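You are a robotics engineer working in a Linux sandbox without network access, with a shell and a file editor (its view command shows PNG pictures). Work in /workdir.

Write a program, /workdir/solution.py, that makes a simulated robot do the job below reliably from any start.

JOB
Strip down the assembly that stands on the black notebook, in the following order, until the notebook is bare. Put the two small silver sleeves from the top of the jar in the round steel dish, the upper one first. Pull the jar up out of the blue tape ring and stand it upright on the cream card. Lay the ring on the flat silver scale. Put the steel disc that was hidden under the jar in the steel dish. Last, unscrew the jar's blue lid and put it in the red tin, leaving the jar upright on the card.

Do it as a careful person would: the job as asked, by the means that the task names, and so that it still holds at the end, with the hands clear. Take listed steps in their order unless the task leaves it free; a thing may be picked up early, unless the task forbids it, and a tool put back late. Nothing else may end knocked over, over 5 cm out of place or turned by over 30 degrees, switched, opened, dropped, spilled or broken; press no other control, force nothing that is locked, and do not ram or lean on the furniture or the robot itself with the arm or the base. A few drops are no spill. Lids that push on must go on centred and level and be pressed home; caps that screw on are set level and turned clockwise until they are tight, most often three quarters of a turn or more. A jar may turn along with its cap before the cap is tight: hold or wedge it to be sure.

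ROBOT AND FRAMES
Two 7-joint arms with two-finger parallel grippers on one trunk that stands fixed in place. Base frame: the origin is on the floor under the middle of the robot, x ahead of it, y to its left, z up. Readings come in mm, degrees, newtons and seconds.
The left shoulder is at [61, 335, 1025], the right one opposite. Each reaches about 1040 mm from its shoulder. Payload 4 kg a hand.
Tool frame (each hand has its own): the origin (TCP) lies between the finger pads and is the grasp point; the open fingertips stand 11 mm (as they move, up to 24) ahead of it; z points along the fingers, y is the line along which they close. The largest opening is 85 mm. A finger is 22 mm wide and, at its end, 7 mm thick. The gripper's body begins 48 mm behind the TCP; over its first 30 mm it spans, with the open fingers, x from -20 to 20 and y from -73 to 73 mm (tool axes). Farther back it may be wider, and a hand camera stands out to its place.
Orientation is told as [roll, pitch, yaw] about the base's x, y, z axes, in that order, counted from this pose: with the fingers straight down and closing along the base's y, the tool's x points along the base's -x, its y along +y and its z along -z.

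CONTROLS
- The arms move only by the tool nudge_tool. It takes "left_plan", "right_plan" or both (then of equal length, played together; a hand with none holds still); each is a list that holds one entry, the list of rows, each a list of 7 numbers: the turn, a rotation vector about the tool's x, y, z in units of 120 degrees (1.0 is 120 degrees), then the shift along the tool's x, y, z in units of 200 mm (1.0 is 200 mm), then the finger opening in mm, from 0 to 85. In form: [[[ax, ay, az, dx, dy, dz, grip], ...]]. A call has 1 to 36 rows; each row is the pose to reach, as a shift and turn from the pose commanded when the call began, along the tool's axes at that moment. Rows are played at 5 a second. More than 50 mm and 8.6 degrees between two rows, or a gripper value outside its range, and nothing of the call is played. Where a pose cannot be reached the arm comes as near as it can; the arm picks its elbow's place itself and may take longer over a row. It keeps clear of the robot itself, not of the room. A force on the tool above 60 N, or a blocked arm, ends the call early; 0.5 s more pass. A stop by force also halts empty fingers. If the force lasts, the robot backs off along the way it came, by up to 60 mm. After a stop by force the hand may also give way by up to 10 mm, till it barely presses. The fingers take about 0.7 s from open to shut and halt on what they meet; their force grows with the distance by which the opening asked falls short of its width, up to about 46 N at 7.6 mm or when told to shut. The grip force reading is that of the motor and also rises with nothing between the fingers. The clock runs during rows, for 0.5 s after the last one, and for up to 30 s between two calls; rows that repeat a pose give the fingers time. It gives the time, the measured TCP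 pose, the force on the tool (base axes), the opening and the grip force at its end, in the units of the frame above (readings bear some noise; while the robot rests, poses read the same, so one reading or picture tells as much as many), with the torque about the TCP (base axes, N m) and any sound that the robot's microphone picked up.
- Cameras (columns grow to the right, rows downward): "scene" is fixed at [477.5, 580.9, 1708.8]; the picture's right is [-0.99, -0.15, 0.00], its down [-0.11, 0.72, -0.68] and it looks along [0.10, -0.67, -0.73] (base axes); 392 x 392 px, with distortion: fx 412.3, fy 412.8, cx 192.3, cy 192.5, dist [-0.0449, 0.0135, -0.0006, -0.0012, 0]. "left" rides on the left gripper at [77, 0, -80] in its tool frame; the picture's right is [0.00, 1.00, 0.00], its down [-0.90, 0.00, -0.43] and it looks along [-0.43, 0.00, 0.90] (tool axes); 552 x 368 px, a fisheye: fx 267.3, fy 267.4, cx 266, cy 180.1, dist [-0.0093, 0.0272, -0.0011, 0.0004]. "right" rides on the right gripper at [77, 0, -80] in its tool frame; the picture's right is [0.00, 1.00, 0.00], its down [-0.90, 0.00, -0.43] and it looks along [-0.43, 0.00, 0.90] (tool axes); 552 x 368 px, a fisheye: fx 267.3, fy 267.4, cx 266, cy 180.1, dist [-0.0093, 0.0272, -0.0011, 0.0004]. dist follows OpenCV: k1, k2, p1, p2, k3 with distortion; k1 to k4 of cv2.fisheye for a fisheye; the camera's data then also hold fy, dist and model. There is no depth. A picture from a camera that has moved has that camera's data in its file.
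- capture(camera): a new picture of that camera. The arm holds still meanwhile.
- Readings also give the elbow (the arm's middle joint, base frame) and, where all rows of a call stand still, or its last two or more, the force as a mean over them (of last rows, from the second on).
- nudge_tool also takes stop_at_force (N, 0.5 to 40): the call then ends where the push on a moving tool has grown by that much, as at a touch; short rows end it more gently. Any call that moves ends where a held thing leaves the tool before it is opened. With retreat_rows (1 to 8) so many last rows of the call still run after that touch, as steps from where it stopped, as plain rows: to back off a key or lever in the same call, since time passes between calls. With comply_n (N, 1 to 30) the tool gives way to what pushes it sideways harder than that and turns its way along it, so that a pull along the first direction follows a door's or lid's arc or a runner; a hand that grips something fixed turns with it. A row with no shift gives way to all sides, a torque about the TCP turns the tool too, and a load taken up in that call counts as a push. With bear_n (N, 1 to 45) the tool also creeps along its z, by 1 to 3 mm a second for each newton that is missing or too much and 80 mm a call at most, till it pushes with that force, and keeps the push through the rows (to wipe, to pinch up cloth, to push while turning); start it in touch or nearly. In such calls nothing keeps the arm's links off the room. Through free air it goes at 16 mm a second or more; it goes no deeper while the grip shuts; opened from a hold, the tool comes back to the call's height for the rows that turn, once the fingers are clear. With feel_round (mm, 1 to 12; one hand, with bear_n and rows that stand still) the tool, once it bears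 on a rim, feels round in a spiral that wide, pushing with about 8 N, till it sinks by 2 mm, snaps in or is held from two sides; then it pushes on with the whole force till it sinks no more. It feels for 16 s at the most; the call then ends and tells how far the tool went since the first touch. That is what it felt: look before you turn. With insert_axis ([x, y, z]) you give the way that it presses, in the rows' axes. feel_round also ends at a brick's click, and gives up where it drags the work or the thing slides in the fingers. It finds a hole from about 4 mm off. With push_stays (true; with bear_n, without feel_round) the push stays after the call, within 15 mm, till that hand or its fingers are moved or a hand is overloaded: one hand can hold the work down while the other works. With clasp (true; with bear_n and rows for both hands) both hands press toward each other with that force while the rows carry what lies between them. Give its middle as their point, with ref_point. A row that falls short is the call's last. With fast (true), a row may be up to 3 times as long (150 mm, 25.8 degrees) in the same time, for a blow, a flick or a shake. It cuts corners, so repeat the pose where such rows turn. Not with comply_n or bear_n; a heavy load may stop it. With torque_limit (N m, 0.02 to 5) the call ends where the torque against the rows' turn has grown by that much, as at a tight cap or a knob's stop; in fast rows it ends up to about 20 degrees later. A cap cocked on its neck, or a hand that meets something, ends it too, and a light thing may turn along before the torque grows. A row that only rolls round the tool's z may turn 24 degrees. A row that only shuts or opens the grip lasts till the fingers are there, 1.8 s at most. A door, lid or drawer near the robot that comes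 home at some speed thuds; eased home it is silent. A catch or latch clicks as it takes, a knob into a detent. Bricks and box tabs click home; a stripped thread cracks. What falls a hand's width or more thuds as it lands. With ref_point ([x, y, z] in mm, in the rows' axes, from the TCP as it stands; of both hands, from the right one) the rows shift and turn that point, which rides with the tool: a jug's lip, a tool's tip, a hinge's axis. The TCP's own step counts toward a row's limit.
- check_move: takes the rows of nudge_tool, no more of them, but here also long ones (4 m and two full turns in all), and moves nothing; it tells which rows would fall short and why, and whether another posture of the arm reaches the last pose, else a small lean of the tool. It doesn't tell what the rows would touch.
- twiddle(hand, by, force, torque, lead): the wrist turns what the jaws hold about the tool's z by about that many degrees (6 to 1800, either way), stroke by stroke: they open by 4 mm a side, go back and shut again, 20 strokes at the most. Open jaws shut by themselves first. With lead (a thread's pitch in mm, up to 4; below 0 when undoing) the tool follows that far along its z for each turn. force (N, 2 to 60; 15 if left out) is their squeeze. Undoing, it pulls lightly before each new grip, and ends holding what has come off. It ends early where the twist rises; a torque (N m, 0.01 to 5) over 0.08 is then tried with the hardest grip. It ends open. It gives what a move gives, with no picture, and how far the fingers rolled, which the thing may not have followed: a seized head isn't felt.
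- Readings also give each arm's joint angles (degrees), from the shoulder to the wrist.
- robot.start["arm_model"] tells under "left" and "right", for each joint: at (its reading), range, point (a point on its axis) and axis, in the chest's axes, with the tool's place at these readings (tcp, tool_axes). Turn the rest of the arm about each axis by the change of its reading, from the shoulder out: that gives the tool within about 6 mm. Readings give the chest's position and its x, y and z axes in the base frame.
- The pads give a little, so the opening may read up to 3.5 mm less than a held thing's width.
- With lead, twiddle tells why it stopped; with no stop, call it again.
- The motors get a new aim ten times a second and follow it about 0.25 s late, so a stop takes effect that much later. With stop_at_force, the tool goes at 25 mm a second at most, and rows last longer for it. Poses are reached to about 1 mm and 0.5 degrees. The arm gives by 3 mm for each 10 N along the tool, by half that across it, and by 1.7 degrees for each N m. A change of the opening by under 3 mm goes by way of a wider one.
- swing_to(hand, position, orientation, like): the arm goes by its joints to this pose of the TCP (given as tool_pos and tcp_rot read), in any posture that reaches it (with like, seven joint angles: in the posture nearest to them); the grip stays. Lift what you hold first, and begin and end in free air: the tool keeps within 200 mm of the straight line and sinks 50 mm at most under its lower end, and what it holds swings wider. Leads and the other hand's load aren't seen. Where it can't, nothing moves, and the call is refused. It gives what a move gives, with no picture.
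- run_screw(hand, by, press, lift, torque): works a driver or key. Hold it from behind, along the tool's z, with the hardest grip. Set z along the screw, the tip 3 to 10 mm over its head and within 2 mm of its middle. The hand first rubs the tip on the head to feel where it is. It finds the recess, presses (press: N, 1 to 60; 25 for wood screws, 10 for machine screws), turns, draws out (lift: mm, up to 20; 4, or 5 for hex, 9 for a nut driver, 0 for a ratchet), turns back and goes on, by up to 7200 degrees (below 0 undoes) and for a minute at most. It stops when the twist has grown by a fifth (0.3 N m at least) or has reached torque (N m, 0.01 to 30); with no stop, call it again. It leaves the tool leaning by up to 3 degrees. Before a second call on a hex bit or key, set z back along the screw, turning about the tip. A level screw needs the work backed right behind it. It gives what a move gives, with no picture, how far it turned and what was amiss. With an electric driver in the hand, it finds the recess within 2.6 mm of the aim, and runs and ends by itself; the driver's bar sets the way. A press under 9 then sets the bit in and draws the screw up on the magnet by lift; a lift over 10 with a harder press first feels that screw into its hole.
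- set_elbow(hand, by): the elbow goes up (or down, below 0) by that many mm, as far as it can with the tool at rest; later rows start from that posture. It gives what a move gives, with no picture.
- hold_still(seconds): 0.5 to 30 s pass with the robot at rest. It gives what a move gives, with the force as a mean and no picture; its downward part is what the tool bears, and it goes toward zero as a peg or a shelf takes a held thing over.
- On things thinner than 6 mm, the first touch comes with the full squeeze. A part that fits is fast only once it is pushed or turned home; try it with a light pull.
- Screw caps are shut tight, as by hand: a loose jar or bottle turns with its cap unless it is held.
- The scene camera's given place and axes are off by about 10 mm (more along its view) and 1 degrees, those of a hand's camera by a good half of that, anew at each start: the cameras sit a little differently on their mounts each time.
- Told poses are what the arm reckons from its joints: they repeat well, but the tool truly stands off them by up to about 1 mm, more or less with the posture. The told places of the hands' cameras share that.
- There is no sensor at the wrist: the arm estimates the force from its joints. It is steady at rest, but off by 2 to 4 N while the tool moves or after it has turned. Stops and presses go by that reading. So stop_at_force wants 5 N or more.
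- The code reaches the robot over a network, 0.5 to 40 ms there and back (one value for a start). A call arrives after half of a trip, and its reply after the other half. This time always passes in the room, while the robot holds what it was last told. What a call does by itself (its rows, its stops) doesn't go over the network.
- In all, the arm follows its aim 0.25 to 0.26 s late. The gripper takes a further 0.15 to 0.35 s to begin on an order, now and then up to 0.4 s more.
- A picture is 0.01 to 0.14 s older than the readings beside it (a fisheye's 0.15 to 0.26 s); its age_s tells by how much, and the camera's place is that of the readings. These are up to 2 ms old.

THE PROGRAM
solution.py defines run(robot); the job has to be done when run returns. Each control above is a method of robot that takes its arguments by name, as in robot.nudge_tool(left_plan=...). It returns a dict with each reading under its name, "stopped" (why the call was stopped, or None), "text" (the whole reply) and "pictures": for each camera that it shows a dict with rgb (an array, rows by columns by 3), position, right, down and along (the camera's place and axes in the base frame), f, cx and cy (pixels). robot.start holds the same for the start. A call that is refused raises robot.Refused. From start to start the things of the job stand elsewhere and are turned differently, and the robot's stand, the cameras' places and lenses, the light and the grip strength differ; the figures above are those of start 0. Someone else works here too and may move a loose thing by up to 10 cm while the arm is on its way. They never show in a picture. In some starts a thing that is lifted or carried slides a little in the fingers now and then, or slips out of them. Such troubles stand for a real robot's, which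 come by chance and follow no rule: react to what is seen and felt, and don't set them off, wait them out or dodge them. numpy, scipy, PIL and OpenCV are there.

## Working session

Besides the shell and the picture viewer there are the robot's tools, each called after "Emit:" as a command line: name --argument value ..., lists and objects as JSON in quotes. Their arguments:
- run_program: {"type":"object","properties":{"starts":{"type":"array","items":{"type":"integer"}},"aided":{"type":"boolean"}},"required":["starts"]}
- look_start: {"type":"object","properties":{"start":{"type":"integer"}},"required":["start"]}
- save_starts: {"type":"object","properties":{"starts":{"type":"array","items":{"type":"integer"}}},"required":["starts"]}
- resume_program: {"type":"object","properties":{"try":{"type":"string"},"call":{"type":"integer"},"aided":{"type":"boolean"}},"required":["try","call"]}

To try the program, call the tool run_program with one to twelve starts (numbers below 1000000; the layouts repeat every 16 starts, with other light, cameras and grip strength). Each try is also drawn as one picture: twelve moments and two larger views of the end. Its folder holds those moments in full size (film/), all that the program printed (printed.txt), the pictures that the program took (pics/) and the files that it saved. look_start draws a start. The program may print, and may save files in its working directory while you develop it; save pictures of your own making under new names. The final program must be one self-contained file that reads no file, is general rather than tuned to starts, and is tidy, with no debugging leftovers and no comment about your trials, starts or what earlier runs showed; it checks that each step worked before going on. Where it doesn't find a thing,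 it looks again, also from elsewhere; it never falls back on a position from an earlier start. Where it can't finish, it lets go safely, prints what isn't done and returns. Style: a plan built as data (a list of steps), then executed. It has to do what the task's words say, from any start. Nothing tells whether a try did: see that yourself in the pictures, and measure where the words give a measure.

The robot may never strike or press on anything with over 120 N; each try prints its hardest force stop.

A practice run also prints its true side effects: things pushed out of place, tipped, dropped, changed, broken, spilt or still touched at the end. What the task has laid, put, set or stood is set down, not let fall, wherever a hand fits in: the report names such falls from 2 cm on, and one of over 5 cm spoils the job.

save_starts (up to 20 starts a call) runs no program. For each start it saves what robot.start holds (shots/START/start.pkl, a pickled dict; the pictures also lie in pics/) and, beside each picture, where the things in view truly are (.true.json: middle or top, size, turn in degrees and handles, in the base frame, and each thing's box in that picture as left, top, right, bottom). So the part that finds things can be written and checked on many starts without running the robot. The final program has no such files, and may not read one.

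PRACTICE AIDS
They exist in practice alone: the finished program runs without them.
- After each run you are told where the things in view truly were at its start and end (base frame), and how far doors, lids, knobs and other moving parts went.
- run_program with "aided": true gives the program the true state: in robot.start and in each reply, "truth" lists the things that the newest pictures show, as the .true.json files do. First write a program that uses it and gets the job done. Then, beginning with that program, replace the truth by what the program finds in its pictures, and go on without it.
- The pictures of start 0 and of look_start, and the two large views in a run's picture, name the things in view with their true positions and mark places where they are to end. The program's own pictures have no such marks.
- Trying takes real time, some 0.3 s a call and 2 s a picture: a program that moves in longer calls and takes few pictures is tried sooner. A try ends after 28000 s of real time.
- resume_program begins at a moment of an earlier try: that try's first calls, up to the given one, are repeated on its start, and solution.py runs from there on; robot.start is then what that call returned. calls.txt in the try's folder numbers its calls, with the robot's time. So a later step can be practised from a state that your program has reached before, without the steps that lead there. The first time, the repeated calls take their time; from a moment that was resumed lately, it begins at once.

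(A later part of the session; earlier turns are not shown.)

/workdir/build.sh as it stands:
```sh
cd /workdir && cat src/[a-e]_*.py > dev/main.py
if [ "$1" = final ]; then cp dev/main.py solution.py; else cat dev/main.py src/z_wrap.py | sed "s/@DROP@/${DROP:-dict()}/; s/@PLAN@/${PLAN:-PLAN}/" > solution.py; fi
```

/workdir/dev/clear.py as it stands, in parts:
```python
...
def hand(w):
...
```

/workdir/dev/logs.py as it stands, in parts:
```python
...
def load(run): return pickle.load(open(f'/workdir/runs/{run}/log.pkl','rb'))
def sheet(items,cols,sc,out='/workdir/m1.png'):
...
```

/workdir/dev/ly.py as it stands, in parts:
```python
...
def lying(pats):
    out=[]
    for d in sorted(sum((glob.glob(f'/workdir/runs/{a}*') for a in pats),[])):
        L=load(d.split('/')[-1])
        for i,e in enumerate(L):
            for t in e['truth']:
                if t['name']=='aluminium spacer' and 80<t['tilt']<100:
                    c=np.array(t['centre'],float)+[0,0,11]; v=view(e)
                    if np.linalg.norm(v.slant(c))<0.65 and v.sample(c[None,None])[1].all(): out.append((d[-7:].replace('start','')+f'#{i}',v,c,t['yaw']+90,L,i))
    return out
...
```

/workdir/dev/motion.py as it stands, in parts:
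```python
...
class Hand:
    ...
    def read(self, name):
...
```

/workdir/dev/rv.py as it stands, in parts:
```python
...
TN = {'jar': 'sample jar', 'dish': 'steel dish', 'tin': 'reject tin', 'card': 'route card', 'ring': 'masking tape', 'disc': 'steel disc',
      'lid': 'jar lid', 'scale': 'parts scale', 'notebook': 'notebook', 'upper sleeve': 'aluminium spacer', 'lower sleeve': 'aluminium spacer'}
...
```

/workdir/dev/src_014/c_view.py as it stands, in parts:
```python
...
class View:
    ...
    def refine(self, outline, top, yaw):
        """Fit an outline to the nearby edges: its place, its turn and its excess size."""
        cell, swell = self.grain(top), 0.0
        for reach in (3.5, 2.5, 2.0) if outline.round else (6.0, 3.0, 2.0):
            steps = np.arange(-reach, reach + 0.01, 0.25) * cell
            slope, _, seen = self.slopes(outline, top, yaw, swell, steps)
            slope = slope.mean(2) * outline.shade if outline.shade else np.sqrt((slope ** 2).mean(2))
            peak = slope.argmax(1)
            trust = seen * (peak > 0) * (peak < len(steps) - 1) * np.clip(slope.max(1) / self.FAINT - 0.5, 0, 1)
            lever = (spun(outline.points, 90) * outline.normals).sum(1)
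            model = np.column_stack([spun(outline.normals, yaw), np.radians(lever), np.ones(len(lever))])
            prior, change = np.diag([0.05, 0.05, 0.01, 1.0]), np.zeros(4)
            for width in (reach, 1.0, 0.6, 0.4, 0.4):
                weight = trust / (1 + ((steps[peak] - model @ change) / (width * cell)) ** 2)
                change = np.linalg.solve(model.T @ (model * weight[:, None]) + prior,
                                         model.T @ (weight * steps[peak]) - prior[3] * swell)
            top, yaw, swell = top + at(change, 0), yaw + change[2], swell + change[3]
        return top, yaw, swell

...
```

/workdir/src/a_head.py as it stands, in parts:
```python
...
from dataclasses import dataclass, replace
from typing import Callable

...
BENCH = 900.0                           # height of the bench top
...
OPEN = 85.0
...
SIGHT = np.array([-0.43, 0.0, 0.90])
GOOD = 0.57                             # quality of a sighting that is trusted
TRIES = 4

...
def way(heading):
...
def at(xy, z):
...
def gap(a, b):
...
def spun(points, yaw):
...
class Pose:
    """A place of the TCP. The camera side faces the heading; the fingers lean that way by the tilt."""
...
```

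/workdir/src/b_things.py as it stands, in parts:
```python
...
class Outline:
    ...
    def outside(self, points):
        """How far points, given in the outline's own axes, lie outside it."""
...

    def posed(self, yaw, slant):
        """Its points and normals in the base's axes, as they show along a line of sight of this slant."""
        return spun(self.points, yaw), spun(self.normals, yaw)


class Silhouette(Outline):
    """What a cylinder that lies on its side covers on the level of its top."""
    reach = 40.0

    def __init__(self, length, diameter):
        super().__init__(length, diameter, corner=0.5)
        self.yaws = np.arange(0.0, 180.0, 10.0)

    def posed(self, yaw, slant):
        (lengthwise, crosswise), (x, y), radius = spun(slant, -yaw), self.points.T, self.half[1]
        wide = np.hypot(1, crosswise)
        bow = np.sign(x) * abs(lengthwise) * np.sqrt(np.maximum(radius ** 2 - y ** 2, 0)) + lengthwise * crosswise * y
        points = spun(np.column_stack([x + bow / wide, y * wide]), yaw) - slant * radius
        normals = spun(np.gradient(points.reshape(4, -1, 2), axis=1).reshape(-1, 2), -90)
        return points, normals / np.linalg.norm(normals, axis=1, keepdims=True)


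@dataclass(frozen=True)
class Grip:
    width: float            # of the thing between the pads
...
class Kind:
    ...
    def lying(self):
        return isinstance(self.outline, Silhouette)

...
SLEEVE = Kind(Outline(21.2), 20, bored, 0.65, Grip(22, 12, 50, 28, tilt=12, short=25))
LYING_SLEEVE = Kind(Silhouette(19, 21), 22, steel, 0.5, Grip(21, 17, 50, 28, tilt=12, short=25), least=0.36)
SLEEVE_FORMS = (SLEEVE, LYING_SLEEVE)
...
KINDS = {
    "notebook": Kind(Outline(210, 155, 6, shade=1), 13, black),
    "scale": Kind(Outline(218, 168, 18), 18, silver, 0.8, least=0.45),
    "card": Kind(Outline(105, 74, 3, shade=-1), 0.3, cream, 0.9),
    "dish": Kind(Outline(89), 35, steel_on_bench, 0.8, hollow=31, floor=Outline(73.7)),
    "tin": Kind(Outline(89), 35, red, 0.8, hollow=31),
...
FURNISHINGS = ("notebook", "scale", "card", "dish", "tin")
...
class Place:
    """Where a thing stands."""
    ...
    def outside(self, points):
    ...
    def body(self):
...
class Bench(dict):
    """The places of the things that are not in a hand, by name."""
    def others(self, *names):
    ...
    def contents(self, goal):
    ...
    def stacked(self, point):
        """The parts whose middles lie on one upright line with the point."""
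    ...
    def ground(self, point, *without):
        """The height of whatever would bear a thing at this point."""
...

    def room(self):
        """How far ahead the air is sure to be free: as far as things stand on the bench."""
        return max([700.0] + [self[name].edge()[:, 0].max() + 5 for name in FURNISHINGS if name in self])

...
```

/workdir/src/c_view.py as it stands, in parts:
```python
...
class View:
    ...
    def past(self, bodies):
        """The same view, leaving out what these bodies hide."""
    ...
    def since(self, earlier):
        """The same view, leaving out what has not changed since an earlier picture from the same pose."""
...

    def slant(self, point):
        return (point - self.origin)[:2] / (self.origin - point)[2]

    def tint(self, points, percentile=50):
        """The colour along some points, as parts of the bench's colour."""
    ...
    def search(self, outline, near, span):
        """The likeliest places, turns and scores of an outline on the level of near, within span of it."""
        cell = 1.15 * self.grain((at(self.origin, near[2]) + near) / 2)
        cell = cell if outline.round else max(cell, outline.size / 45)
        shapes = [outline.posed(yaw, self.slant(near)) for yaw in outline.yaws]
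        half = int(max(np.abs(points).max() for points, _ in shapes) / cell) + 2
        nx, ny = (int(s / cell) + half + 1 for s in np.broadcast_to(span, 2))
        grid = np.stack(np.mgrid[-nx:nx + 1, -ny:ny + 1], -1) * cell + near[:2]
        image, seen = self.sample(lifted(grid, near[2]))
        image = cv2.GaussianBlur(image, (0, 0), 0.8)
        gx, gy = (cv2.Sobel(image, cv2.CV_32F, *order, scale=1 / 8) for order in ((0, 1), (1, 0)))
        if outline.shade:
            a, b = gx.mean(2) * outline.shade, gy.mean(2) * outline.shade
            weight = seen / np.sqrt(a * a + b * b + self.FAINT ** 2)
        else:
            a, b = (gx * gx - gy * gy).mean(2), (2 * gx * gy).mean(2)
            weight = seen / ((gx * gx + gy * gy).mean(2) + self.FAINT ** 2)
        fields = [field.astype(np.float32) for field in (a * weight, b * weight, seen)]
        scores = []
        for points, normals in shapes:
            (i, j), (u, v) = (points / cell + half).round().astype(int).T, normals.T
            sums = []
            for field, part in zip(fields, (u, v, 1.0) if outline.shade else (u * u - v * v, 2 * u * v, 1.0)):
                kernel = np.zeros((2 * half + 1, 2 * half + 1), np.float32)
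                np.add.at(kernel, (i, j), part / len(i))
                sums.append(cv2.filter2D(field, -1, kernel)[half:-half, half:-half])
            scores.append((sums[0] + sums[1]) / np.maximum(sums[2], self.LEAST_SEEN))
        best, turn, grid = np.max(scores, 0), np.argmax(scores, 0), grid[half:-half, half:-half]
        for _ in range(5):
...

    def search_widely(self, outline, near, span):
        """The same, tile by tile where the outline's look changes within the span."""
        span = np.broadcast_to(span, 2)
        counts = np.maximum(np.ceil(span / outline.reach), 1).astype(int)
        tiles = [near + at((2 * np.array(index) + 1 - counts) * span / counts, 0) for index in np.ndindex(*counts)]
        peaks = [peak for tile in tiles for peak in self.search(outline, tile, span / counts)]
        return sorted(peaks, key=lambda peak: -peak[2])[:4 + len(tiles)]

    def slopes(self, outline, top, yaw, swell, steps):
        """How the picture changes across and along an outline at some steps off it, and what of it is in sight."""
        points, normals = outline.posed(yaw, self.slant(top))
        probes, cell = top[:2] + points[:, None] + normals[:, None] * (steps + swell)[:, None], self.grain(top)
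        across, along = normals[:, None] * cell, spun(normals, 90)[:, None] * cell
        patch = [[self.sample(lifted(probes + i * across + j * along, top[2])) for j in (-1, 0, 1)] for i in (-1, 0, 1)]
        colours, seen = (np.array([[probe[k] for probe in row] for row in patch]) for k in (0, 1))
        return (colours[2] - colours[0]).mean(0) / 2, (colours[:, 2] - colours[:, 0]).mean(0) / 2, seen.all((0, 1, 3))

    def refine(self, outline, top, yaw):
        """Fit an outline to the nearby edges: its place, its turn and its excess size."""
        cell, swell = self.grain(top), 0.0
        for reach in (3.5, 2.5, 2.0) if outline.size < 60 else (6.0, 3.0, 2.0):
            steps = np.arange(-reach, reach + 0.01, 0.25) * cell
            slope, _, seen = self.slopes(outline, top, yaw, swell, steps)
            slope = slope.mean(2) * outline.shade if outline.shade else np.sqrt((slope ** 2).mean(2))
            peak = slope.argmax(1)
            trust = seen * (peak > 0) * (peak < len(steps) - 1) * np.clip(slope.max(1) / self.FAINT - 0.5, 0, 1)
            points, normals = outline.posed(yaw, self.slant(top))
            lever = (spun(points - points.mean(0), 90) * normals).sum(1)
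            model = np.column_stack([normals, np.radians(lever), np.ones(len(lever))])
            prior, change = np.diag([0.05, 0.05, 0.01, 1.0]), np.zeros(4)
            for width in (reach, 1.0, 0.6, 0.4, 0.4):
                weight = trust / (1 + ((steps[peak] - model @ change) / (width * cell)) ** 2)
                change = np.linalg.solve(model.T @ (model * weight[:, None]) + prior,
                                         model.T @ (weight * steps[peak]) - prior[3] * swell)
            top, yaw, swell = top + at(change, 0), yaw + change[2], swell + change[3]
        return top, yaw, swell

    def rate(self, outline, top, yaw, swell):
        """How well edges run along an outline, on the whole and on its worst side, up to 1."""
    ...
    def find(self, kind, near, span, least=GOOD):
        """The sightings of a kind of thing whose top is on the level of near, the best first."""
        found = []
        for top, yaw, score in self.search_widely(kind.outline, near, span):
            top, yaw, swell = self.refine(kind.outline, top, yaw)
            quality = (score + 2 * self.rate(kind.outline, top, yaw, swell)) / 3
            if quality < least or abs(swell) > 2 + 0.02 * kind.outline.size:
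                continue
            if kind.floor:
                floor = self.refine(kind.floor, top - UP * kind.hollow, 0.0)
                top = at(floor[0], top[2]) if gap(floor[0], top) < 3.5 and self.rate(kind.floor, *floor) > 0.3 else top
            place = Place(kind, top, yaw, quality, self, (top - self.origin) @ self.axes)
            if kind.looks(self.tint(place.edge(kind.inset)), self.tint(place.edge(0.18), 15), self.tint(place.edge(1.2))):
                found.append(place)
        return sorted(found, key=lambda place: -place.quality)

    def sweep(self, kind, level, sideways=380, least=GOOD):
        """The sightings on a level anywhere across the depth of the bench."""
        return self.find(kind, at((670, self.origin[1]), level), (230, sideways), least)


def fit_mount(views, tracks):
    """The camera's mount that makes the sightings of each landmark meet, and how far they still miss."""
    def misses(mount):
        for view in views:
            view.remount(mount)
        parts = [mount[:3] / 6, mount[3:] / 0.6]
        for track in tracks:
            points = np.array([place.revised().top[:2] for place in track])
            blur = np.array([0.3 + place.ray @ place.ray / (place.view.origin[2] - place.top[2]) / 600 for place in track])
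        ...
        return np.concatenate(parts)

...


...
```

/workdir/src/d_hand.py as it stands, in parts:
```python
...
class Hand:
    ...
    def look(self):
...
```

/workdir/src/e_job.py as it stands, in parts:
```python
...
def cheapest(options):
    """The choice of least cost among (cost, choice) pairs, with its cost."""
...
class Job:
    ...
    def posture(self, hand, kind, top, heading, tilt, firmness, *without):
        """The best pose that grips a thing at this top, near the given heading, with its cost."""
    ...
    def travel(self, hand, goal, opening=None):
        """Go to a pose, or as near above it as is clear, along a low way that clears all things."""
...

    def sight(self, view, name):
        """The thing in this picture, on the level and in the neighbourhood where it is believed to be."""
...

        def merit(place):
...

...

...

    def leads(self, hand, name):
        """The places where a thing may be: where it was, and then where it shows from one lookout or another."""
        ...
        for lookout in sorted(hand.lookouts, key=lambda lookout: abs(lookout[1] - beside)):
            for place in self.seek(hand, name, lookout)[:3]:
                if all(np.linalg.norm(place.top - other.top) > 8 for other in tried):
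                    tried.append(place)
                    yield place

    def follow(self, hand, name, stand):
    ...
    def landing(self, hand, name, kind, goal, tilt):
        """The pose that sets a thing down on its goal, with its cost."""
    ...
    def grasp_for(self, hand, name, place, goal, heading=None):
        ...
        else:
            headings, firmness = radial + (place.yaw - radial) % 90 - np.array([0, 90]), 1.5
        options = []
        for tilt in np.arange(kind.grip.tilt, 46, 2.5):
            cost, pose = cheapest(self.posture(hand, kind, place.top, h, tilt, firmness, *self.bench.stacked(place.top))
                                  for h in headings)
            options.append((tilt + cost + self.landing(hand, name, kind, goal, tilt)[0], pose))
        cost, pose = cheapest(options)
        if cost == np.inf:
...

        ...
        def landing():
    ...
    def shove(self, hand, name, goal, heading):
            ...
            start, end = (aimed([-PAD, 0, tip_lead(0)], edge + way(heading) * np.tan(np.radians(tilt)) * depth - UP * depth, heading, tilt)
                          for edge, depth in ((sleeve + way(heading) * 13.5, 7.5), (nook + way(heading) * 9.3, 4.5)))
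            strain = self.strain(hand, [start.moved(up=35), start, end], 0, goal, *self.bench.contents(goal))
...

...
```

```bash
cd /workdir && python3 - <<'E'
def sub(path,a,b):
    s=open(path).read(); assert s.count(a)==1,(path,a,s.count(a)); open(path,'w').write(s.replace(a,b))
def between(path,a,b,new):
    s=open(path).read(); i=s.index(a); j=s.index(b,i); open(path,'w').write(s[:i]+new+s[j:])
B,C,D,E_='src/b_things.py','src/c_view.py','src/d_hand.py','src/e_job.py'
between(B,'class Silhouette','@dataclass(frozen=True)\nclass Grip','''class Barrel(Outline):
    """A shiny cylinder on its side. It shows as lengthwise stripes that stop at both its ends."""
    reach = 40.0

    def __init__(self, length, diameter):
        super().__init__(length, diameter)
        self.yaws = np.arange(0.0, 180.0, 10.0)
        run = np.linspace(-0.85, 0.85, 12)
        ends = [[(x, y) for y in run] for x in (1, 1, -1, -1)]
        stripes = [[(x, y) for x in run] for y in np.linspace(-1, 1, 6)]
        self.lines = np.array(ends + stripes) * self.half

    def posed(self, yaw, slant):
        (lengthwise, crosswise), (x, y), radius = spun(slant, -yaw), np.moveaxis(self.lines, -1, 0), self.half[1]
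        wide = np.hypot(1, crosswise)
        bow = lengthwise * (np.sqrt(radius ** 2 - y ** 2) + crosswise * y) / wide
        lines = spun(np.stack([x + bow, y * wide], -1), yaw) - slant * radius
        normals = spun(np.gradient(lines, axis=1), 90).reshape(-1, 2)
        return lines.reshape(-1, 2), normals / np.linalg.norm(normals, axis=1, keepdims=True)


''')
sub(B,'Kind(Silhouette(19, 21), 22, steel, 0.5, Grip(21, 17, 50, 28, tilt=12, short=25), least=0.36)','Kind(Barrel(19, 21), 22, steel, 0.5, Grip(21, 17, 50, 28, tilt=12, short=25, ahead=2), least=0.4)')
sub(B,'isinstance(self.outline, Silhouette)','isinstance(self.outline, Barrel)')
sub(B,'''    def room(self):''','''    def admits(self, name, place):
        """Whether a thing can be at this place: borne by something, and not stuck in anything."""
        walls = [other for other in self.others(name) if other.top[2] > place.base + 3 > other.base]
        return (abs(self.ground(place.top, name) - place.base) < 1
                and all(abs(wall.outside(place.top)) > place.kind.outline.half.min() - 4 for wall in walls))

    def room(self):''')
sub(C,'''        points, normals = outline.posed(yaw, self.slant(top))
        probes,''','''        points, normals = spun(outline.points, yaw), spun(outline.normals, yaw)
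        probes,''')
sub(C,'''            points, normals = outline.posed(yaw, self.slant(top))
            lever = (spun(points - points.mean(0), 90) * normals).sum(1)
            model = np.column_stack([normals, np.radians(lever), np.ones(len(lever))])
''','''            lever = (spun(outline.points, 90) * outline.normals).sum(1)
            model = np.column_stack([spun(outline.normals, yaw), np.radians(lever), np.ones(len(lever))])
''')
sub(C,'if outline.size < 60 else','if outline.round else')
sub(C,'''        shapes = [outline.posed(yaw, self.slant(near)) for yaw in outline.yaws]
        half = int(max(np.abs(points).max() for points, _ in shapes) / cell) + 2
''','''        slant = (near - self.origin)[:2] / (self.origin - near)[2]
        half = int(outline.extent(slant) / cell) + 2
''')
sub(C,'''    def slant(self, point):
        return (point - self.origin)[:2] / (self.origin - point)[2]

''','')
sub(C,'''        image = cv2.GaussianBlur(image, (0, 0), 0.8)
''','''        if not seen[half:-half, half:-half].any():
            return
        image = cv2.GaussianBlur(image, (0, 0), 0.8)
''')
sub(C,'''        for points, normals in shapes:
''','''        for points, normals in (outline.posed(yaw, slant) for yaw in outline.yaws):
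''')
sub(B,'''    def posed(self, yaw, slant):
        """Its points''','''    def extent(self, slant):
        return self.size

    def posed(self, yaw, slant):
        """Its points''')
sub(B,'''    def posed(self, yaw, slant):
        (lengthwise''','''    def extent(self, slant):
        return self.size + 2 * self.half[1] * np.linalg.norm(slant)

    def posed(self, yaw, slant):
        (lengthwise''')
between(C,'    def search_widely','    def slopes','''    def tiles(self, outline, near, span):
        """The same for any span: tile by tile, where the outline's look changes within it."""
        span = np.broadcast_to(span, 2)
        counts = np.maximum(np.ceil(span / outline.reach), 1).astype(int)
        for index in np.ndindex(*counts):
            yield from self.search(outline, near + at((2 * np.array(index) + 1 - counts) * span / counts, 0), span / counts)

''')
sub(C,'''        for top, yaw, score in self.search_widely(kind.outline, near, span):
            top, yaw, swell = self.refine(kind.outline, top, yaw)
            quality = (score + 2 * self.rate(kind.outline, top, yaw, swell)) / 3
''','''        for top, yaw, quality in self.tiles(kind.outline, near, span):
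            swell = 0.0
            if not kind.lying:
                top, yaw, swell = self.refine(kind.outline, top, yaw)
                quality = (quality + 2 * self.rate(kind.outline, top, yaw, swell)) / 3
''')
between(C,'    def sweep','def fit_mount','''    def sweep(self, kind, level, least=GOOD):
        """The sightings on a level anywhere on the part of the bench that lies before the camera."""
        return self.find(kind, at((670, self.origin[1]), level), (230, 380), least)


''')
between(E_,'    def sight(','    def leads(','''    def borne(self, name, kind, find):
        """What a search finds of a thing on the levels that may bear it."""
        levels = {BENCH, *(round(place.surface) for place in self.bench.others(name))}
        return [place for level in levels for place in find(level + kind.height) if self.bench.admits(name, place)]

    def sight(self, view, name):
        """The thing in this picture, in the neighbourhood where it is believed to be."""
        believed, found = self.bench[name], []

        def merit(place):
            return place.quality - min(gap(place.top, believed.top), 30) / 200

        if not believed.kind.hollow:
            view = view.past([self.bench[other].body() for other in self.bench.contents(name)])
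        for kind in believed.kind.forms:
            if not kind.lying:
                near = at(believed.top, believed.base + kind.height)
                found += view.find(kind, near, 12, kind.least) + view.find(kind, near, 130)
            elif self.bench.stacked(believed.top) == [name]:
                found += self.borne(name, kind, lambda level: view.find(kind, at(believed.top, level), 35, kind.least))
        twins = self.bench.twins(name)
        found = [place for place in found if all(np.linalg.norm(place.top - twin.top) > 14 for twin in twins)]
        return max(found, key=merit, default=None)

    def seek(self, hand, name, lookout):
        """The sightings of a thing from a lookout, the likeliest first."""
        believed = self.bench[name]
        self.travel(hand, Pose(lookout, 0, hand.pose.tilt if hand.load else 27), None if hand.load else OPEN)
        view = hand.look().past([twin.body() for twin in self.bench.twins(name)])
        found = [] if believed.lost or believed.kind.lying else view.sweep(believed.kind, believed.top[2])
        for kind in () if name in FURNISHINGS else believed.kind.forms:
            part = view.since(hand.lookouts[lookout]) if kind.lying else view
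            found += self.borne(name, kind, lambda level: part.sweep(kind, level, kind.least))
        return sorted(found, key=lambda place: gap(place.top, believed.top) / 2000 - place.quality)

''')
sub(E_,'''            headings, firmness = radial + (place.yaw - radial) % 90 - np.array([0, 90]), 1.5
''','''            headings, firmness = radial + (place.yaw - radial) % 90 - np.array([0, 90, -90, 180]), 1.5
''')
sub(E_,'''            cost, pose = cheapest(self.posture(hand, kind, place.top, h, tilt, firmness, *self.bench.stacked(place.top))
                                  for h in headings)
            options.append((tilt + cost + self.landing(hand, name, kind, goal, tilt)[0], pose))
''','''            landing = self.landing(hand, name, kind, goal, tilt)[0]
            for heading in headings:
                cost, pose = self.posture(hand, kind, place.top, heading, tilt, firmness, *self.bench.stacked(place.top))
                options.append((tilt + cost + landing + abs(heading - radial) / 5, pose))
''')
sub(E_,'''((sleeve + way(heading) * 13.5, 7.5)''','''((sleeve + way(heading) * (self.bench[name].kind.outline.size + 3), 7.5)''')
E
sed -i 's/np.linalg.norm(v.slant(c))/gap(c,v.origin)\/(v.origin[2]-c[2])/' dev/ly.py
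sh build.sh; cat > dev/rs.py <<'E'
"replay seeks offline"
import sys; sys.path.insert(0,'/workdir/dev')
from rv import *
from types import SimpleNamespace as NS
def job(e):
    j=Job.__new__(Job); j.bench=Bench({n:Place(LYING_SLEEVE if 'sleeve' in n and round(t[2]) in (922,926) else KINDS[n],t,y,lost=l) for n,(t,y,l) in e['seek'][2].items()}); j.travel=lambda *a:None; return j
for d in sorted(sum((glob.glob(f'/workdir/runs/{a}*') for a in sys.argv[1:]),[])):
    L=load(d.split('/')[-1])
    for i,e in enumerate(L):
        if 'seek' in e:
            j=job(e); n=e['seek'][0]; h=NS(load=None,look=lambda:view(e),lookouts={(0,0,0):view(L[e['seek'][1]])}); t=time.time()
            f=j.seek(h,n,(0,0,0)); tr=[t for t in e['truth'] if t['name']==TN[n]]
            print(d[-2:],i,f'{time.time()-t:.1f}s',[t['tilt'] for t in tr],*[f"{'L' if p.kind.lying else 'U'}{p.top[2]:.0f} q{p.quality:.2f} e{min([gap(p.top,t['centre']) for t in tr],default=-1):.0f};" for p in f[:4]])
E
python3 dev/rs.py 015
```

```text
70 21 5.4s [0, 0]
70 23 6.9s [90, 0] L922 q0.62 e4; L922 q0.59 e1; L922 q0.48 e4; L922 q0.44 e9;
70 29 7.4s [90, 0] U920 q0.86 e1; U920 q0.71 e1;
70 31 8.0s [90, 0] U920 q0.87 e1; L922 q0.46 e355; L935 q0.44 e333;
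78 21 9.2s [0, 0] U920 q0.95 e1; U920 q0.77 e1; L1038 q0.43 e19;
78 23 8.4s [90, 0] L1038 q0.46 e21; L1038 q0.46 e16;
78 27 11.4s [90, 0] L922 q0.49 e1; L922 q0.59 e156; L922 q0.55 e161; L1038 q0.40 e26;
78 33 12.1s [90, 90] L922 q0.52 e1; L922 q0.47 e6; L922 q0.47 e3; L922 q0.52 e237;
78 36 15.5s [90, 180] U920 q0.91 e1; L926 q0.41 e60; L960 q0.46 e192; L922 q0.52 e382;
79 21 6.8s [0, 0] U924 q0.88 e2; L922 q0.52 e179; L922 q0.48 e175; L922 q0.44 e182;
79 25 7.6s [0, 90] L922 q0.56 e8; L922 q0.56 e3; L922 q0.47 e3; L926 q0.43 e31;
79 27 7.8s [0, 90] L922 q0.52 e2; L922 q0.45 e10; L922 q0.42 e9; L922 q0.41 e4;
81 21 8.5s [0, 0] U920 q0.78 e2; L922 q0.50 e146; L935 q0.40 e36;
81 24 13.5s [0, 0] U924 q0.90 e1; L922 q0.49 e148; L922 q0.47 e158; L922 q0.40 e111;
81 28 12.1s [0, 0] U920 q0.94 e2; L922 q0.47 e139; L922 q0.40 e111; L1038 q0.44 e343;
81 30 8.8s [0, 180] U920 q0.94 e2; L922 q0.41 e156;
```

```bash
cd /workdir && cat > /tmp/t.py <<'E'
import sys; sys.path.insert(0,'/workdir/dev')
from rv import *
T=[]
for r,idx in (('015_start70',(21,23,31)),('015_start78',(23,27,33)),('015_start79',(25,27)),('015_start81',(21,))):
    L=load(r)
    for i in idx:
        e=L[i]; v=view(e).since(view(L[e['seek'][1]])); im=v.rgb.copy(); im[v.clear==0]*=0.45; T.append((f'{r} {i}',im.astype(np.uint8)))
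sheet(T,3,0.9)
E
python3 /tmp/t.py
```

```text
(no output)
```

View /workdir/m1.png

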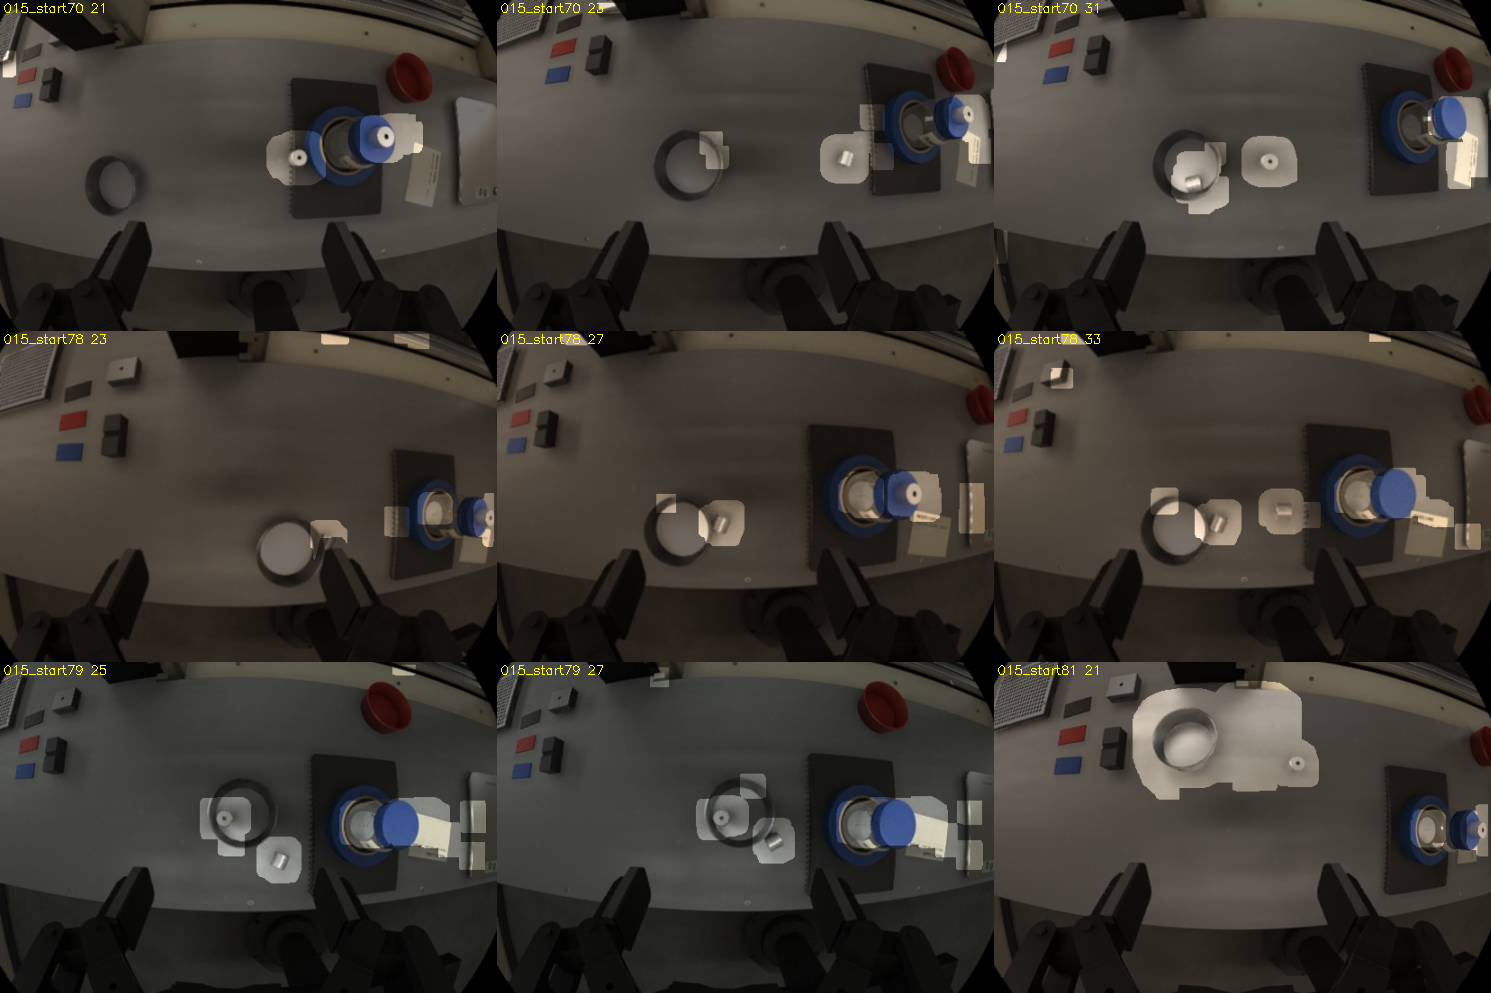

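```bash
cd /workdir && python3 - <<'E'
def sub(path,a,b):
    s=open(path).read(); assert s.count(a)==1,(path,a,s.count(a)); open(path,'w').write(s.replace(a,b))
sub('src/e_job.py','''        for kind in () if name in FURNISHINGS else believed.kind.forms:
            part = view.since(hand.lookouts[lookout]) if kind.lying else view
            found += self.borne(name, kind, lambda level: part.sweep(kind, level, kind.least))
''','''        for kind in () if name in FURNISHINGS else believed.kind.forms:
            changes = view.since(hand.lookouts[lookout])
            found += self.borne(name, kind, lambda level: changes.sweep(kind, level, FAINT))
            found += [] if kind.lying else self.borne(name, kind, lambda level: view.sweep(kind, level))
''')
sub('src/a_head.py','''GOOD = 0.57                             # quality of a sighting that is trusted
''','''FAIR, GOOD = 0.4, 0.57                  # quality of a sighting that is worth a closer look, and that is trusted
''')
sub('src/e_job.py','level, FAINT))','level, FAIR))')
sub('src/b_things.py','least=0.4)','least=FAIR)')
sub('src/e_job.py','''            for place in self.seek(hand, name, lookout)[:3]:
                if all(np.linalg.norm(place.top - other.top) > 8 for other in tried):
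                    tried.append(place)
                    yield place
''','''            fresh = (place for place in self.seek(hand, name, lookout)
                     if all(np.linalg.norm(place.top - other.top) > 8 for other in tried))
            for place in islice(fresh, 2):
                tried.append(place)
                yield place
''')
sub('src/a_head.py','from typing','from itertools import islice\nfrom typing')
E
DROP="{'ring':2,'disc':2,'lid':2}" sh build.sh
```

```text
(no output)
```

Emit:
run_program --starts '[77,82,83,85]' --aided true

```text
start 77: the program ran to its end; ended at 299 s after 178 calls; force stops 0; side effects: masking tape was let fall 3 cm into its place; picture: runs/016_start77/film.png
truly, at the start (base frame, mm): aluminium spacer middle [657.0, 50.0, 1046.0], turned -90.0 degrees; steel dish middle [712.0, 191.0, 918.0], turned -92.0 degrees; aluminium spacer middle [657.0, 50.0, 1026.0], turned -90.0 degrees; sample jar middle [657.0, 50.0, 969.0], turned -90.0 degrees; route card middle [492.0, -90.0, 900.0], turned 2.0 degrees; masking tape middle [657.0, 50.0, 925.0], turned -90.0 degrees; parts scale pan top [675.0, -310.0, 918.0], turned -90.0 degrees; steel disc middle [657.0, 50.0, 919.0], turned -90.0 degrees; reject tin middle [685.0, -154.0, 918.0], turned -1.0 degrees; jar lid middle [657.0, 50.0, 1009.0], turned -90.0 degrees; parts scale tare button middle [571.0, -365.0, 919.0], slid to -0.0 (shut 0.0, open 2.0); notebook middle [657.0, 50.0, 906.0], turned -90.0 degrees; parts scale middle [657.0, -310.0, 909.0], turned -90.0 degrees
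truly, at the end (base frame, mm): aluminium spacer middle [692.0, 212.0, 914.0], turned -85.0 degrees; steel dish middle [709.0, 192.0, 918.0], turned -93.0 degrees; aluminium spacer middle [683.0, 189.0, 914.0], turned -120.0 degrees; sample jar middle [493.0, -90.0, 944.0], turned -93.0 degrees; route card middle [492.0, -90.0, 900.0], turned 2.0 degrees; masking tape middle [644.0, -43.0, 923.0], turned -104.0 degrees; parts scale pan top [675.0, -310.0, 918.0], turned -90.0 degrees; steel disc middle [655.0, 54.0, 919.0], turned -90.0 degrees; reject tin middle [685.0, -154.0, 918.0], turned -1.0 degrees; parts scale tare button middle [571.0, -365.0, 919.0], slid to -0.0 (shut 0.0, open 2.0); parts scale middle [657.0, -310.0, 909.0], turned -90.0 degrees; orange switch cable middle [863.0, -554.0, 1069.0]; vee block middle [777.0, 550.0, 914.0], turned -90.0 degrees; jar lid middle [493.0, -90.0, 984.0], turned -93.0 degrees; aluminium tag middle [762.0, 650.0, 901.0], turned -93.0 degrees; sample stand middle [887.0, 550.0, 912.0], turned -90.0 degrees
truly, parts that move: parts scale tare button slides from 0 (shut) to 2 (open) mm: -0 at the start, -0 to -0 on the way, -0 at the end; start button slides from 0 (shut) to 4 (open) mm: -0 at the start, -0 to -0 on the way, -0 at the end
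While trying to lay the ring on the scale: the ring slipped out of the fingers
While trying to lay the ring on the scale: cannot find the ring
While trying to lay the ring on the scale: cannot find the ring
While trying to lay the ring on the scale: cannot find the ring
Not done: lay the ring on the scale; put the disc in the dish; unscrew the lid; put the lid in the tin; leave the jar upright on the card

start 82: the program ran to its end; ended at 525 s after 312 calls; force stops 0; side effects: none; picture: runs/016_start82/film.png
truly, at the start (base frame, mm): aluminium spacer middle [663.0, 150.0, 1046.0], turned -90.0 degrees; steel dish middle [679.0, 536.0, 918.0], turned -26.0 degrees; aluminium spacer middle [663.0, 150.0, 1026.0], turned -90.0 degrees; sample jar middle [663.0, 150.0, 969.0], turned -90.0 degrees; route card middle [603.0, 8.0, 900.0], turned -177.0 degrees; masking tape middle [663.0, 150.0, 925.0], turned -90.0 degrees; parts scale pan top [681.0, -210.0, 918.0], turned -90.0 degrees; steel disc middle [663.0, 150.0, 919.0], turned -90.0 degrees; reject tin middle [839.0, -123.0, 918.0], turned 81.0 degrees; jar lid middle [663.0, 150.0, 1009.0], turned -90.0 degrees; parts scale tare button middle [577.0, -265.0, 919.0], slid to -0.0 (shut 0.0, open 2.0); notebook middle [663.0, 150.0, 906.0], turned -90.0 degrees; parts scale middle [663.0, -210.0, 909.0], turned -90.0 degrees
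truly, at the end (base frame, mm): aluminium spacer middle [658.0, 517.0, 914.0], turned -55.0 degrees; steel dish middle [675.0, 537.0, 918.0], turned -25.0 degrees; aluminium spacer middle [650.0, 540.0, 914.0], turned -18.0 degrees; sample jar middle [602.0, 9.0, 944.0], turned -98.0 degrees; route card middle [603.0, 8.0, 900.0], turned -177.0 degrees; masking tape middle [678.0, -208.0, 930.0], turned -144.0 degrees; parts scale pan top [681.0, -210.0, 918.0], turned -90.0 degrees; steel disc middle [686.0, 541.0, 910.0], turned -60.0 degrees; reject tin middle [839.0, -123.0, 918.0], turned 81.0 degrees; parts scale tare button middle [577.0, -265.0, 919.0], slid to -0.0 (shut 0.0, open 2.0); parts scale middle [663.0, -210.0, 909.0], turned -90.0 degrees; notebook middle [663.0, 150.0, 906.0], turned -90.0 degrees; orange switch cable middle [963.0, -454.0, 1069.0]; vee block middle [783.0, 650.0, 914.0], turned -90.0 degrees; start button middle [845.0, -662.0, 962.0], slid to -0.0 (shut 0.0, open 4.0); focus button middle [845.0, -720.0, 962.0], slid to -0.0 (shut 0.0, open 4.0)
truly, parts that move: parts scale tare button slides from 0 (shut) to 2 (open) mm: -0 at the start, -0 to -0 on the way, -0 at the end; start button slides from 0 (shut) to 4 (open) mm: -0 at the start, -0 to -0 on the way, -0 at the end; focus button slides from 0 (shut) to 4 (open) mm: -0 at the start, -0 to -0 on the way, -0 at the end
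While trying to lay the ring on the scale: the ring slipped out of the fingers
While trying to put the disc in the dish: the disc slipped out of the fingers
While trying to put the disc in the dish: the disc slipped out of the fingers
While trying to put the disc in the dish: the disc slipped out of the fingers
While trying to put the lid in the tin: the lid slipped out of the fingers
While trying to put the lid in the tin: cannot find the lid
While trying to put the lid in the tin: cannot find the lid
While trying to put the lid in the tin: cannot find the lid
Not done: put the lid in the tin; leave the jar upright on the card

start 83: the program ran to its end; ended at 301 s after 178 calls; force stops 0; side effects: tape was dropped, not set down; masking tape was let fall 6 cm into its place; picture: runs/016_start83/film.png
truly, at the start (base frame, mm): aluminium spacer middle [670.0, 11.0, 1046.0], turned -90.0 degrees; steel dish middle [779.0, 303.0, 918.0], turned -29.0 degrees; aluminium spacer middle [670.0, 11.0, 1026.0], turned -90.0 degrees; sample jar middle [670.0, 11.0, 969.0], turned -90.0 degrees; route card middle [643.0, -136.0, 900.0], turned -11.0 degrees; masking tape middle [670.0, 11.0, 925.0], turned -90.0 degrees; parts scale pan top [688.0, -349.0, 918.0], turned -90.0 degrees; steel disc middle [670.0, 11.0, 919.0], turned -90.0 degrees; reject tin middle [788.0, -153.0, 918.0], turned 121.0 degrees; jar lid middle [670.0, 11.0, 1009.0], turned -90.0 degrees; parts scale tare button middle [584.0, -404.0, 919.0], slid to -0.0 (shut 0.0, open 2.0); notebook middle [670.0, 11.0, 906.0], turned -90.0 degrees
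truly, at the end (base frame, mm): aluminium spacer middle [758.0, 323.0, 914.0], turned -60.0 degrees; steel dish middle [776.0, 304.0, 918.0], turned -29.0 degrees; aluminium spacer middle [750.0, 299.0, 914.0], turned -115.0 degrees; sample jar middle [629.0, -209.0, 944.0], turned -80.0 degrees; route card middle [638.0, -138.0, 900.0], turned -11.0 degrees; masking tape middle [640.0, -114.0, 920.0], turned -114.0 degrees; parts scale pan top [688.0, -349.0, 918.0], turned -90.0 degrees; steel disc middle [670.0, 11.0, 919.0], turned -90.0 degrees; reject tin middle [788.0, -153.0, 918.0], turned 121.0 degrees; parts scale tare button middle [584.0, -404.0, 919.0], slid to -0.0 (shut 0.0, open 2.0); jar lid middle [629.0, -209.0, 984.0], turned -80.0 degrees; parts scale middle [670.0, -349.0, 909.0], turned -90.0 degrees; vee block middle [790.0, 511.0, 914.0], turned -90.0 degrees; orange switch cable middle [913.0, -554.0, 1069.0]; aluminium tag middle [775.0, 611.0, 901.0], turned -93.0 degrees; sample stand middle [900.0, 511.0, 912.0], turned -90.0 degrees
truly, parts that move: parts scale tare button slides from 0 (shut) to 2 (open) mm: -0 at the start, -0 to -0 on the way, -0 at the end
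While trying to lay the ring on the scale: the ring slipped out of the fingers
While trying to lay the ring on the scale: cannot find the ring
While trying to lay the ring on the scale: cannot find the ring
While trying to lay the ring on the scale: cannot find the ring
Not done: lay the ring on the scale; put the disc in the dish; unscrew the lid; put the lid in the tin; leave the jar upright on the card

start 85: the program ran to its end; ended at 504 s after 307 calls; force stops 0; side effects: none; picture: runs/016_start85/film.png
truly, at the start (base frame, mm): aluminium spacer middle [670.0, 175.0, 1046.0], turned -90.0 degrees; steel dish middle [813.0, 540.0, 918.0], turned 148.0 degrees; aluminium spacer middle [670.0, 175.0, 1026.0], turned -90.0 degrees; sample jar middle [670.0, 175.0, 969.0], turned -90.0 degrees; route card middle [542.0, 4.0, 900.0], turned 108.0 degrees; masking tape middle [670.0, 175.0, 925.0], turned -90.0 degrees; parts scale pan top [688.0, -185.0, 918.0], turned -90.0 degrees; steel disc middle [670.0, 175.0, 919.0], turned -90.0 degrees; reject tin middle [723.0, -5.0, 918.0], turned 5.0 degrees; jar lid middle [670.0, 175.0, 1009.0], turned -90.0 degrees; notebook middle [670.0, 175.0, 906.0], turned -90.0 degrees; parts scale tare button middle [584.0, -240.0, 919.0], slid to -0.0 (shut 0.0, open 2.0)
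truly, at the end (base frame, mm): aluminium spacer middle [792.0, 519.0, 914.0], turned -61.0 degrees; steel dish middle [811.0, 537.0, 918.0], turned 148.0 degrees; aluminium spacer middle [786.0, 543.0, 914.0], turned -30.0 degrees; sample jar middle [543.0, 3.0, 944.0], turned -95.0 degrees; route card middle [542.0, 4.0, 900.0], turned 108.0 degrees; masking tape middle [686.0, -185.0, 930.0], turned -109.0 degrees; parts scale pan top [688.0, -185.0, 918.0], turned -90.0 degrees; steel disc middle [823.0, 540.0, 910.0], turned -64.0 degrees; reject tin middle [723.0, -5.0, 918.0], turned 5.0 degrees; parts scale tare button middle [584.0, -240.0, 919.0], slid to -0.0 (shut 0.0, open 2.0); orange switch cable middle [913.0, -454.0, 1069.0]; parts scale middle [670.0, -185.0, 909.0], turned -90.0 degrees; notebook middle [670.0, 175.0, 906.0], turned -90.0 degrees; start button middle [795.0, -662.0, 962.0], slid to -0.0 (shut 0.0, open 4.0); jar lid middle [599.0, -84.0, 918.0], turned 150.0 degrees; vee block middle [790.0, 675.0, 914.0], turned -90.0 degrees
truly, parts that move: parts scale tare button slides from 0 (shut) to 2 (open) mm: -0 at the start, -0 to -0 on the way, -0 at the end; start button slides from 0 (shut) to 4 (open) mm: -0 at the start, -0 to -0 on the way, -0 at the end; focus button slides from 0 (shut) to 4 (open) mm: -0 at the start, -0 to -0 on the way, -0 at the end; laser switch turns from 0 (shut) to 90 (open) degrees: 90 at the start, 90 to 90 on the way, 90 at the end
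While trying to lay the ring on the scale: the ring slipped out of the fingers
While trying to put the disc in the dish: the disc slipped out of the fingers
While trying to put the disc in the dish: the disc slipped out of the fingers
While trying to put the lid in the tin: the lid slipped out of the fingers
While trying to put the lid in the tin: cannot find the lid
While trying to put the lid in the tin: the fingers met something above the lid
While trying to put the lid in the tin: the fingers met something above the lid
Not done: put the lid in the tin; leave the jar upright on the card
```

```bash
cd /workdir && for d in runs/016*; do echo "== $d"; awk '/STEP lay the ring/,0' $d/trace.txt | grep "SIGHT\|SEEK\|LOWER\|TROUBLE\|MOVED\|CRASH\|DROP\|TEXT" | grep -v "sleeve\|SIGHT [0-9]* \(dish\|scale\|tin\|jar\)" | sed 's/  */ /g; s/, /,/g; s/Trouble//; s/,False//g' | cut -c1-170 | head -22; done
```

```text
== runs/016_start77
 233.4 SIGHT 31 ring [657.9 51.7 938. ] q0.85 moved0.9 err[0.9 1.7 0. ] 
 239.8 DROP ring 4 [622. -1. 979.]
 243.5 TROUBLE ('the ring slipped out of the fingers')
 247.8 SEEK 32 ring 2.7s [] true [([644.0,-43.0,923.0],11)]
 253.4 SEEK 33 ring 2.7s [] true [([644.0,-43.0,923.0],11)]
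 259.1 SEEK 34 ring 2.8s [] true [([644.0,-43.0,923.0],11)]
 259.1 TROUBLE ('cannot find the ring')
 265.9 SEEK 35 ring 2.6s [] true [([644.0,-43.0,923.0],11)]
 271.4 SEEK 36 ring 2.6s [] true [([644.0,-43.0,923.0],11)]
 276.9 SEEK 37 ring 3.0s [] true [([644.0,-43.0,923.0],11)]
 276.9 TROUBLE ('cannot find the ring')
 283.8 SEEK 38 ring 2.5s [] true [([644.0,-43.0,923.0],11)]
 289.2 SEEK 39 ring 2.8s [] true [([644.0,-43.0,923.0],11)]
 294.9 SEEK 40 ring 2.7s [] true [([644.0,-43.0,923.0],11)]
 294.9 TROUBLE ('cannot find the ring')
== runs/016_start82
 237.5 SIGHT 31 ring [662.6 150.3 938. ] q0.84 moved1.0 err[-0.4 0.3 0. ] 
 243.7 DROP ring 14 [ 614. -93. 1000.]
 248.9 TROUBLE ('the ring slipped out of the fingers')
 253.3 SEEK 32 ring 2.7s [([631,-172,943],0.91),([631,-172,943],0.91),([621,-186,943],0.43)] true [([632.0,-172.0,930.0],0)]
 259.2 SIGHT 33 ring [ 631.5 -171.7 943. ] q0.87 moved0.4 err[-0.5 0.3 0. ] 
 275.6 LOWER 0.4
 282.1 SIGHT 35 ring [ 678.1 -208.2 943. ] q0.92 moved3.1 err[ 0.1 -0.2 0. ] 
 289.0 SIGHT 36 disc [710.3 112.5 925. ] q0.89 moved60.8 err[0.3 0.5 0. ] 
 291.7 SIGHT 37 disc [710.5 112.4 925. ] q0.96 moved0.2 err[0.5 0.4 0. ] 
 299.4 TEXT 186 nudge_tool ['stopped in row 3 (left hand): the held thing left the tool; the commanded pose is now the measured one'] stopped in row 3 (left hand): the he
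 300.6 TROUBLE ('the disc slipped out of the fingers')
 305.2 SEEK 38 disc 2.0s [([711,113,925],0.86),([711,113,925],0.86),([679,-202,930],0.48)] true [([711.0,113.0,919.0],0)]
 310.5 SIGHT 39 disc [710.9 112.5 925. ] q0.96 moved0.2 err[-0.1 -0.5 0. ] 
 316.8 DROP disc 13 [643. 463. 987.]
 322.1 TROUBLE ('the disc slipped out of the fingers')
 326.5 SEEK 40 disc 2.1s [([680,309,912],0.77),([680,309,912],0.77),([659,527,936],0.44)] true [([680.0,308.0,906.0],0)]
 331.9 SIGHT 41 disc [679.6 308.5 912. ] q0.86 moved1.1 err[-0.4 0.5 0. ] 
 338.9 DROP disc 3 [660. 362. 959.]
 342.8 TROUBLE ('the disc slipped out of the fingers')
 347.0 SEEK 42 disc 2.2s [([657,383,912],0.82),([657,383,912],0.82),([658,526,936],0.42)] true [([657.0,383.0,906.0],0)]
 352.3 SIGHT 43 disc [656.9 382.4 912. ] q0.91 moved0.7 err[-0.1 -0.6 0. ] 
 369.4 LOWER -0.2
== runs/016_start83
 234.4 SIGHT 31 ring [669.6 10.3 938. ] q0.93 moved0.8 err[-0.4 -0.7 0. ] 
 240.6 DROP ring 7 [ 634. -68. 1035.]
 244.6 TROUBLE ('the ring slipped out of the fingers')
 249.0 MOVED route card [ 643. -136. 900.] [ 638. -138. 900.]
 249.0 SEEK 32 ring 2.9s [] true [([640.0,-114.0,920.0],7)]
 254.8 SEEK 33 ring 2.6s [] true [([640.0,-114.0,920.0],7)]
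 261.3 SEEK 34 ring 2.7s [] true [([640.0,-114.0,920.0],7)]
 261.3 TROUBLE ('cannot find the ring')
 266.9 SEEK 35 ring 2.9s [] true [([640.0,-114.0,920.0],7)]
 272.7 SEEK 36 ring 2.6s [] true [([640.0,-114.0,920.0],7)]
 279.2 SEEK 37 ring 2.8s [] true [([640.0,-114.0,920.0],7)]
 279.2 TROUBLE ('cannot find the ring')
 285.0 SEEK 38 ring 2.6s [] true [([640.0,-114.0,920.0],7)]
 290.5 SEEK 39 ring 2.6s [] true [([640.0,-114.0,920.0],7)]
 297.1 SEEK 40 ring 2.8s [] true [([640.0,-114.0,920.0],7)]
 297.1 TROUBLE ('cannot find the ring')
== runs/016_start85
 233.6 SIGHT 31 ring [670.3 174.1 938. ] q0.89 moved0.4 err[ 0.3 -0.9 0. ] 
 240.7 DROP ring 15 [ 615. -155. 1007.]
 245.9 TROUBLE ('the ring slipped out of the fingers')
 250.0 SEEK 32 ring 2.5s [([634,-188,943],0.88),([634,-188,943],0.88)] true [([634.0,-187.0,930.0],0)]
 255.6 SIGHT 33 ring [ 633.8 -187.7 943. ] q0.94 moved0.1 err[-0.2 -0.7 0. ] 
 270.0 LOWER 0.4
 276.6 SIGHT 35 ring [ 685.8 -185.7 943. ] q0.94 moved2.3 err[-0.2 -0.7 0. ] 
 283.6 SIGHT 36 disc [671.1 174.2 925. ] q0.98 moved0.9 err[ 0.1 -0.8 0. ] 
 290.3 DROP disc 10 [735. 418. 982.]
 294.9 TROUBLE ('the disc slipped out of the fingers')
 299.9 SEEK 37 disc 2.0s [([790,536,936],0.53),([794,545,936],0.52),([793,523,936],0.45)] true [([713.0,313.0,906.0],0)]
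 305.4 SIGHT 38 disc NONE 
 307.8 SIGHT 39 disc NONE 
 312.3 SEEK 40 disc 2.3s [([715,314,912],0.69),([715,314,912],0.69),([793,524,936],0.54)] true [([713.0,313.0,906.0],0)]
 317.9 SIGHT 41 disc [713.4 313.2 912. ] q0.82 moved1.6 err[0.4 0.2 0. ] 
 324.2 DROP disc 9 [768. 525. 990.]
 326.1 TEXT 204 nudge_tool ['stopped in row 7 (left hand): the held thing left the tool; the commanded pose is now the measured one'] stopped in row 7 (left hand): the he
 327.2 TROUBLE ('the disc slipped out of the fingers')
 332.0 SEEK 42 disc 2.3s [([714,312,912],0.59),([714,312,912],0.59),([790,537,936],0.51)] true [([714.0,313.0,906.0],0)]
 337.6 SIGHT 43 disc [714. 312.8 912. ] q0.82 moved0.4 err[-0. -0.2 0. ] 
 354.4 LOWER 0.4
 359.9 SIGHT 45 disc [824.1 539.5 916. ] q0.83 moved1.3 err[ 1.1 -0.5 0. ] 
```

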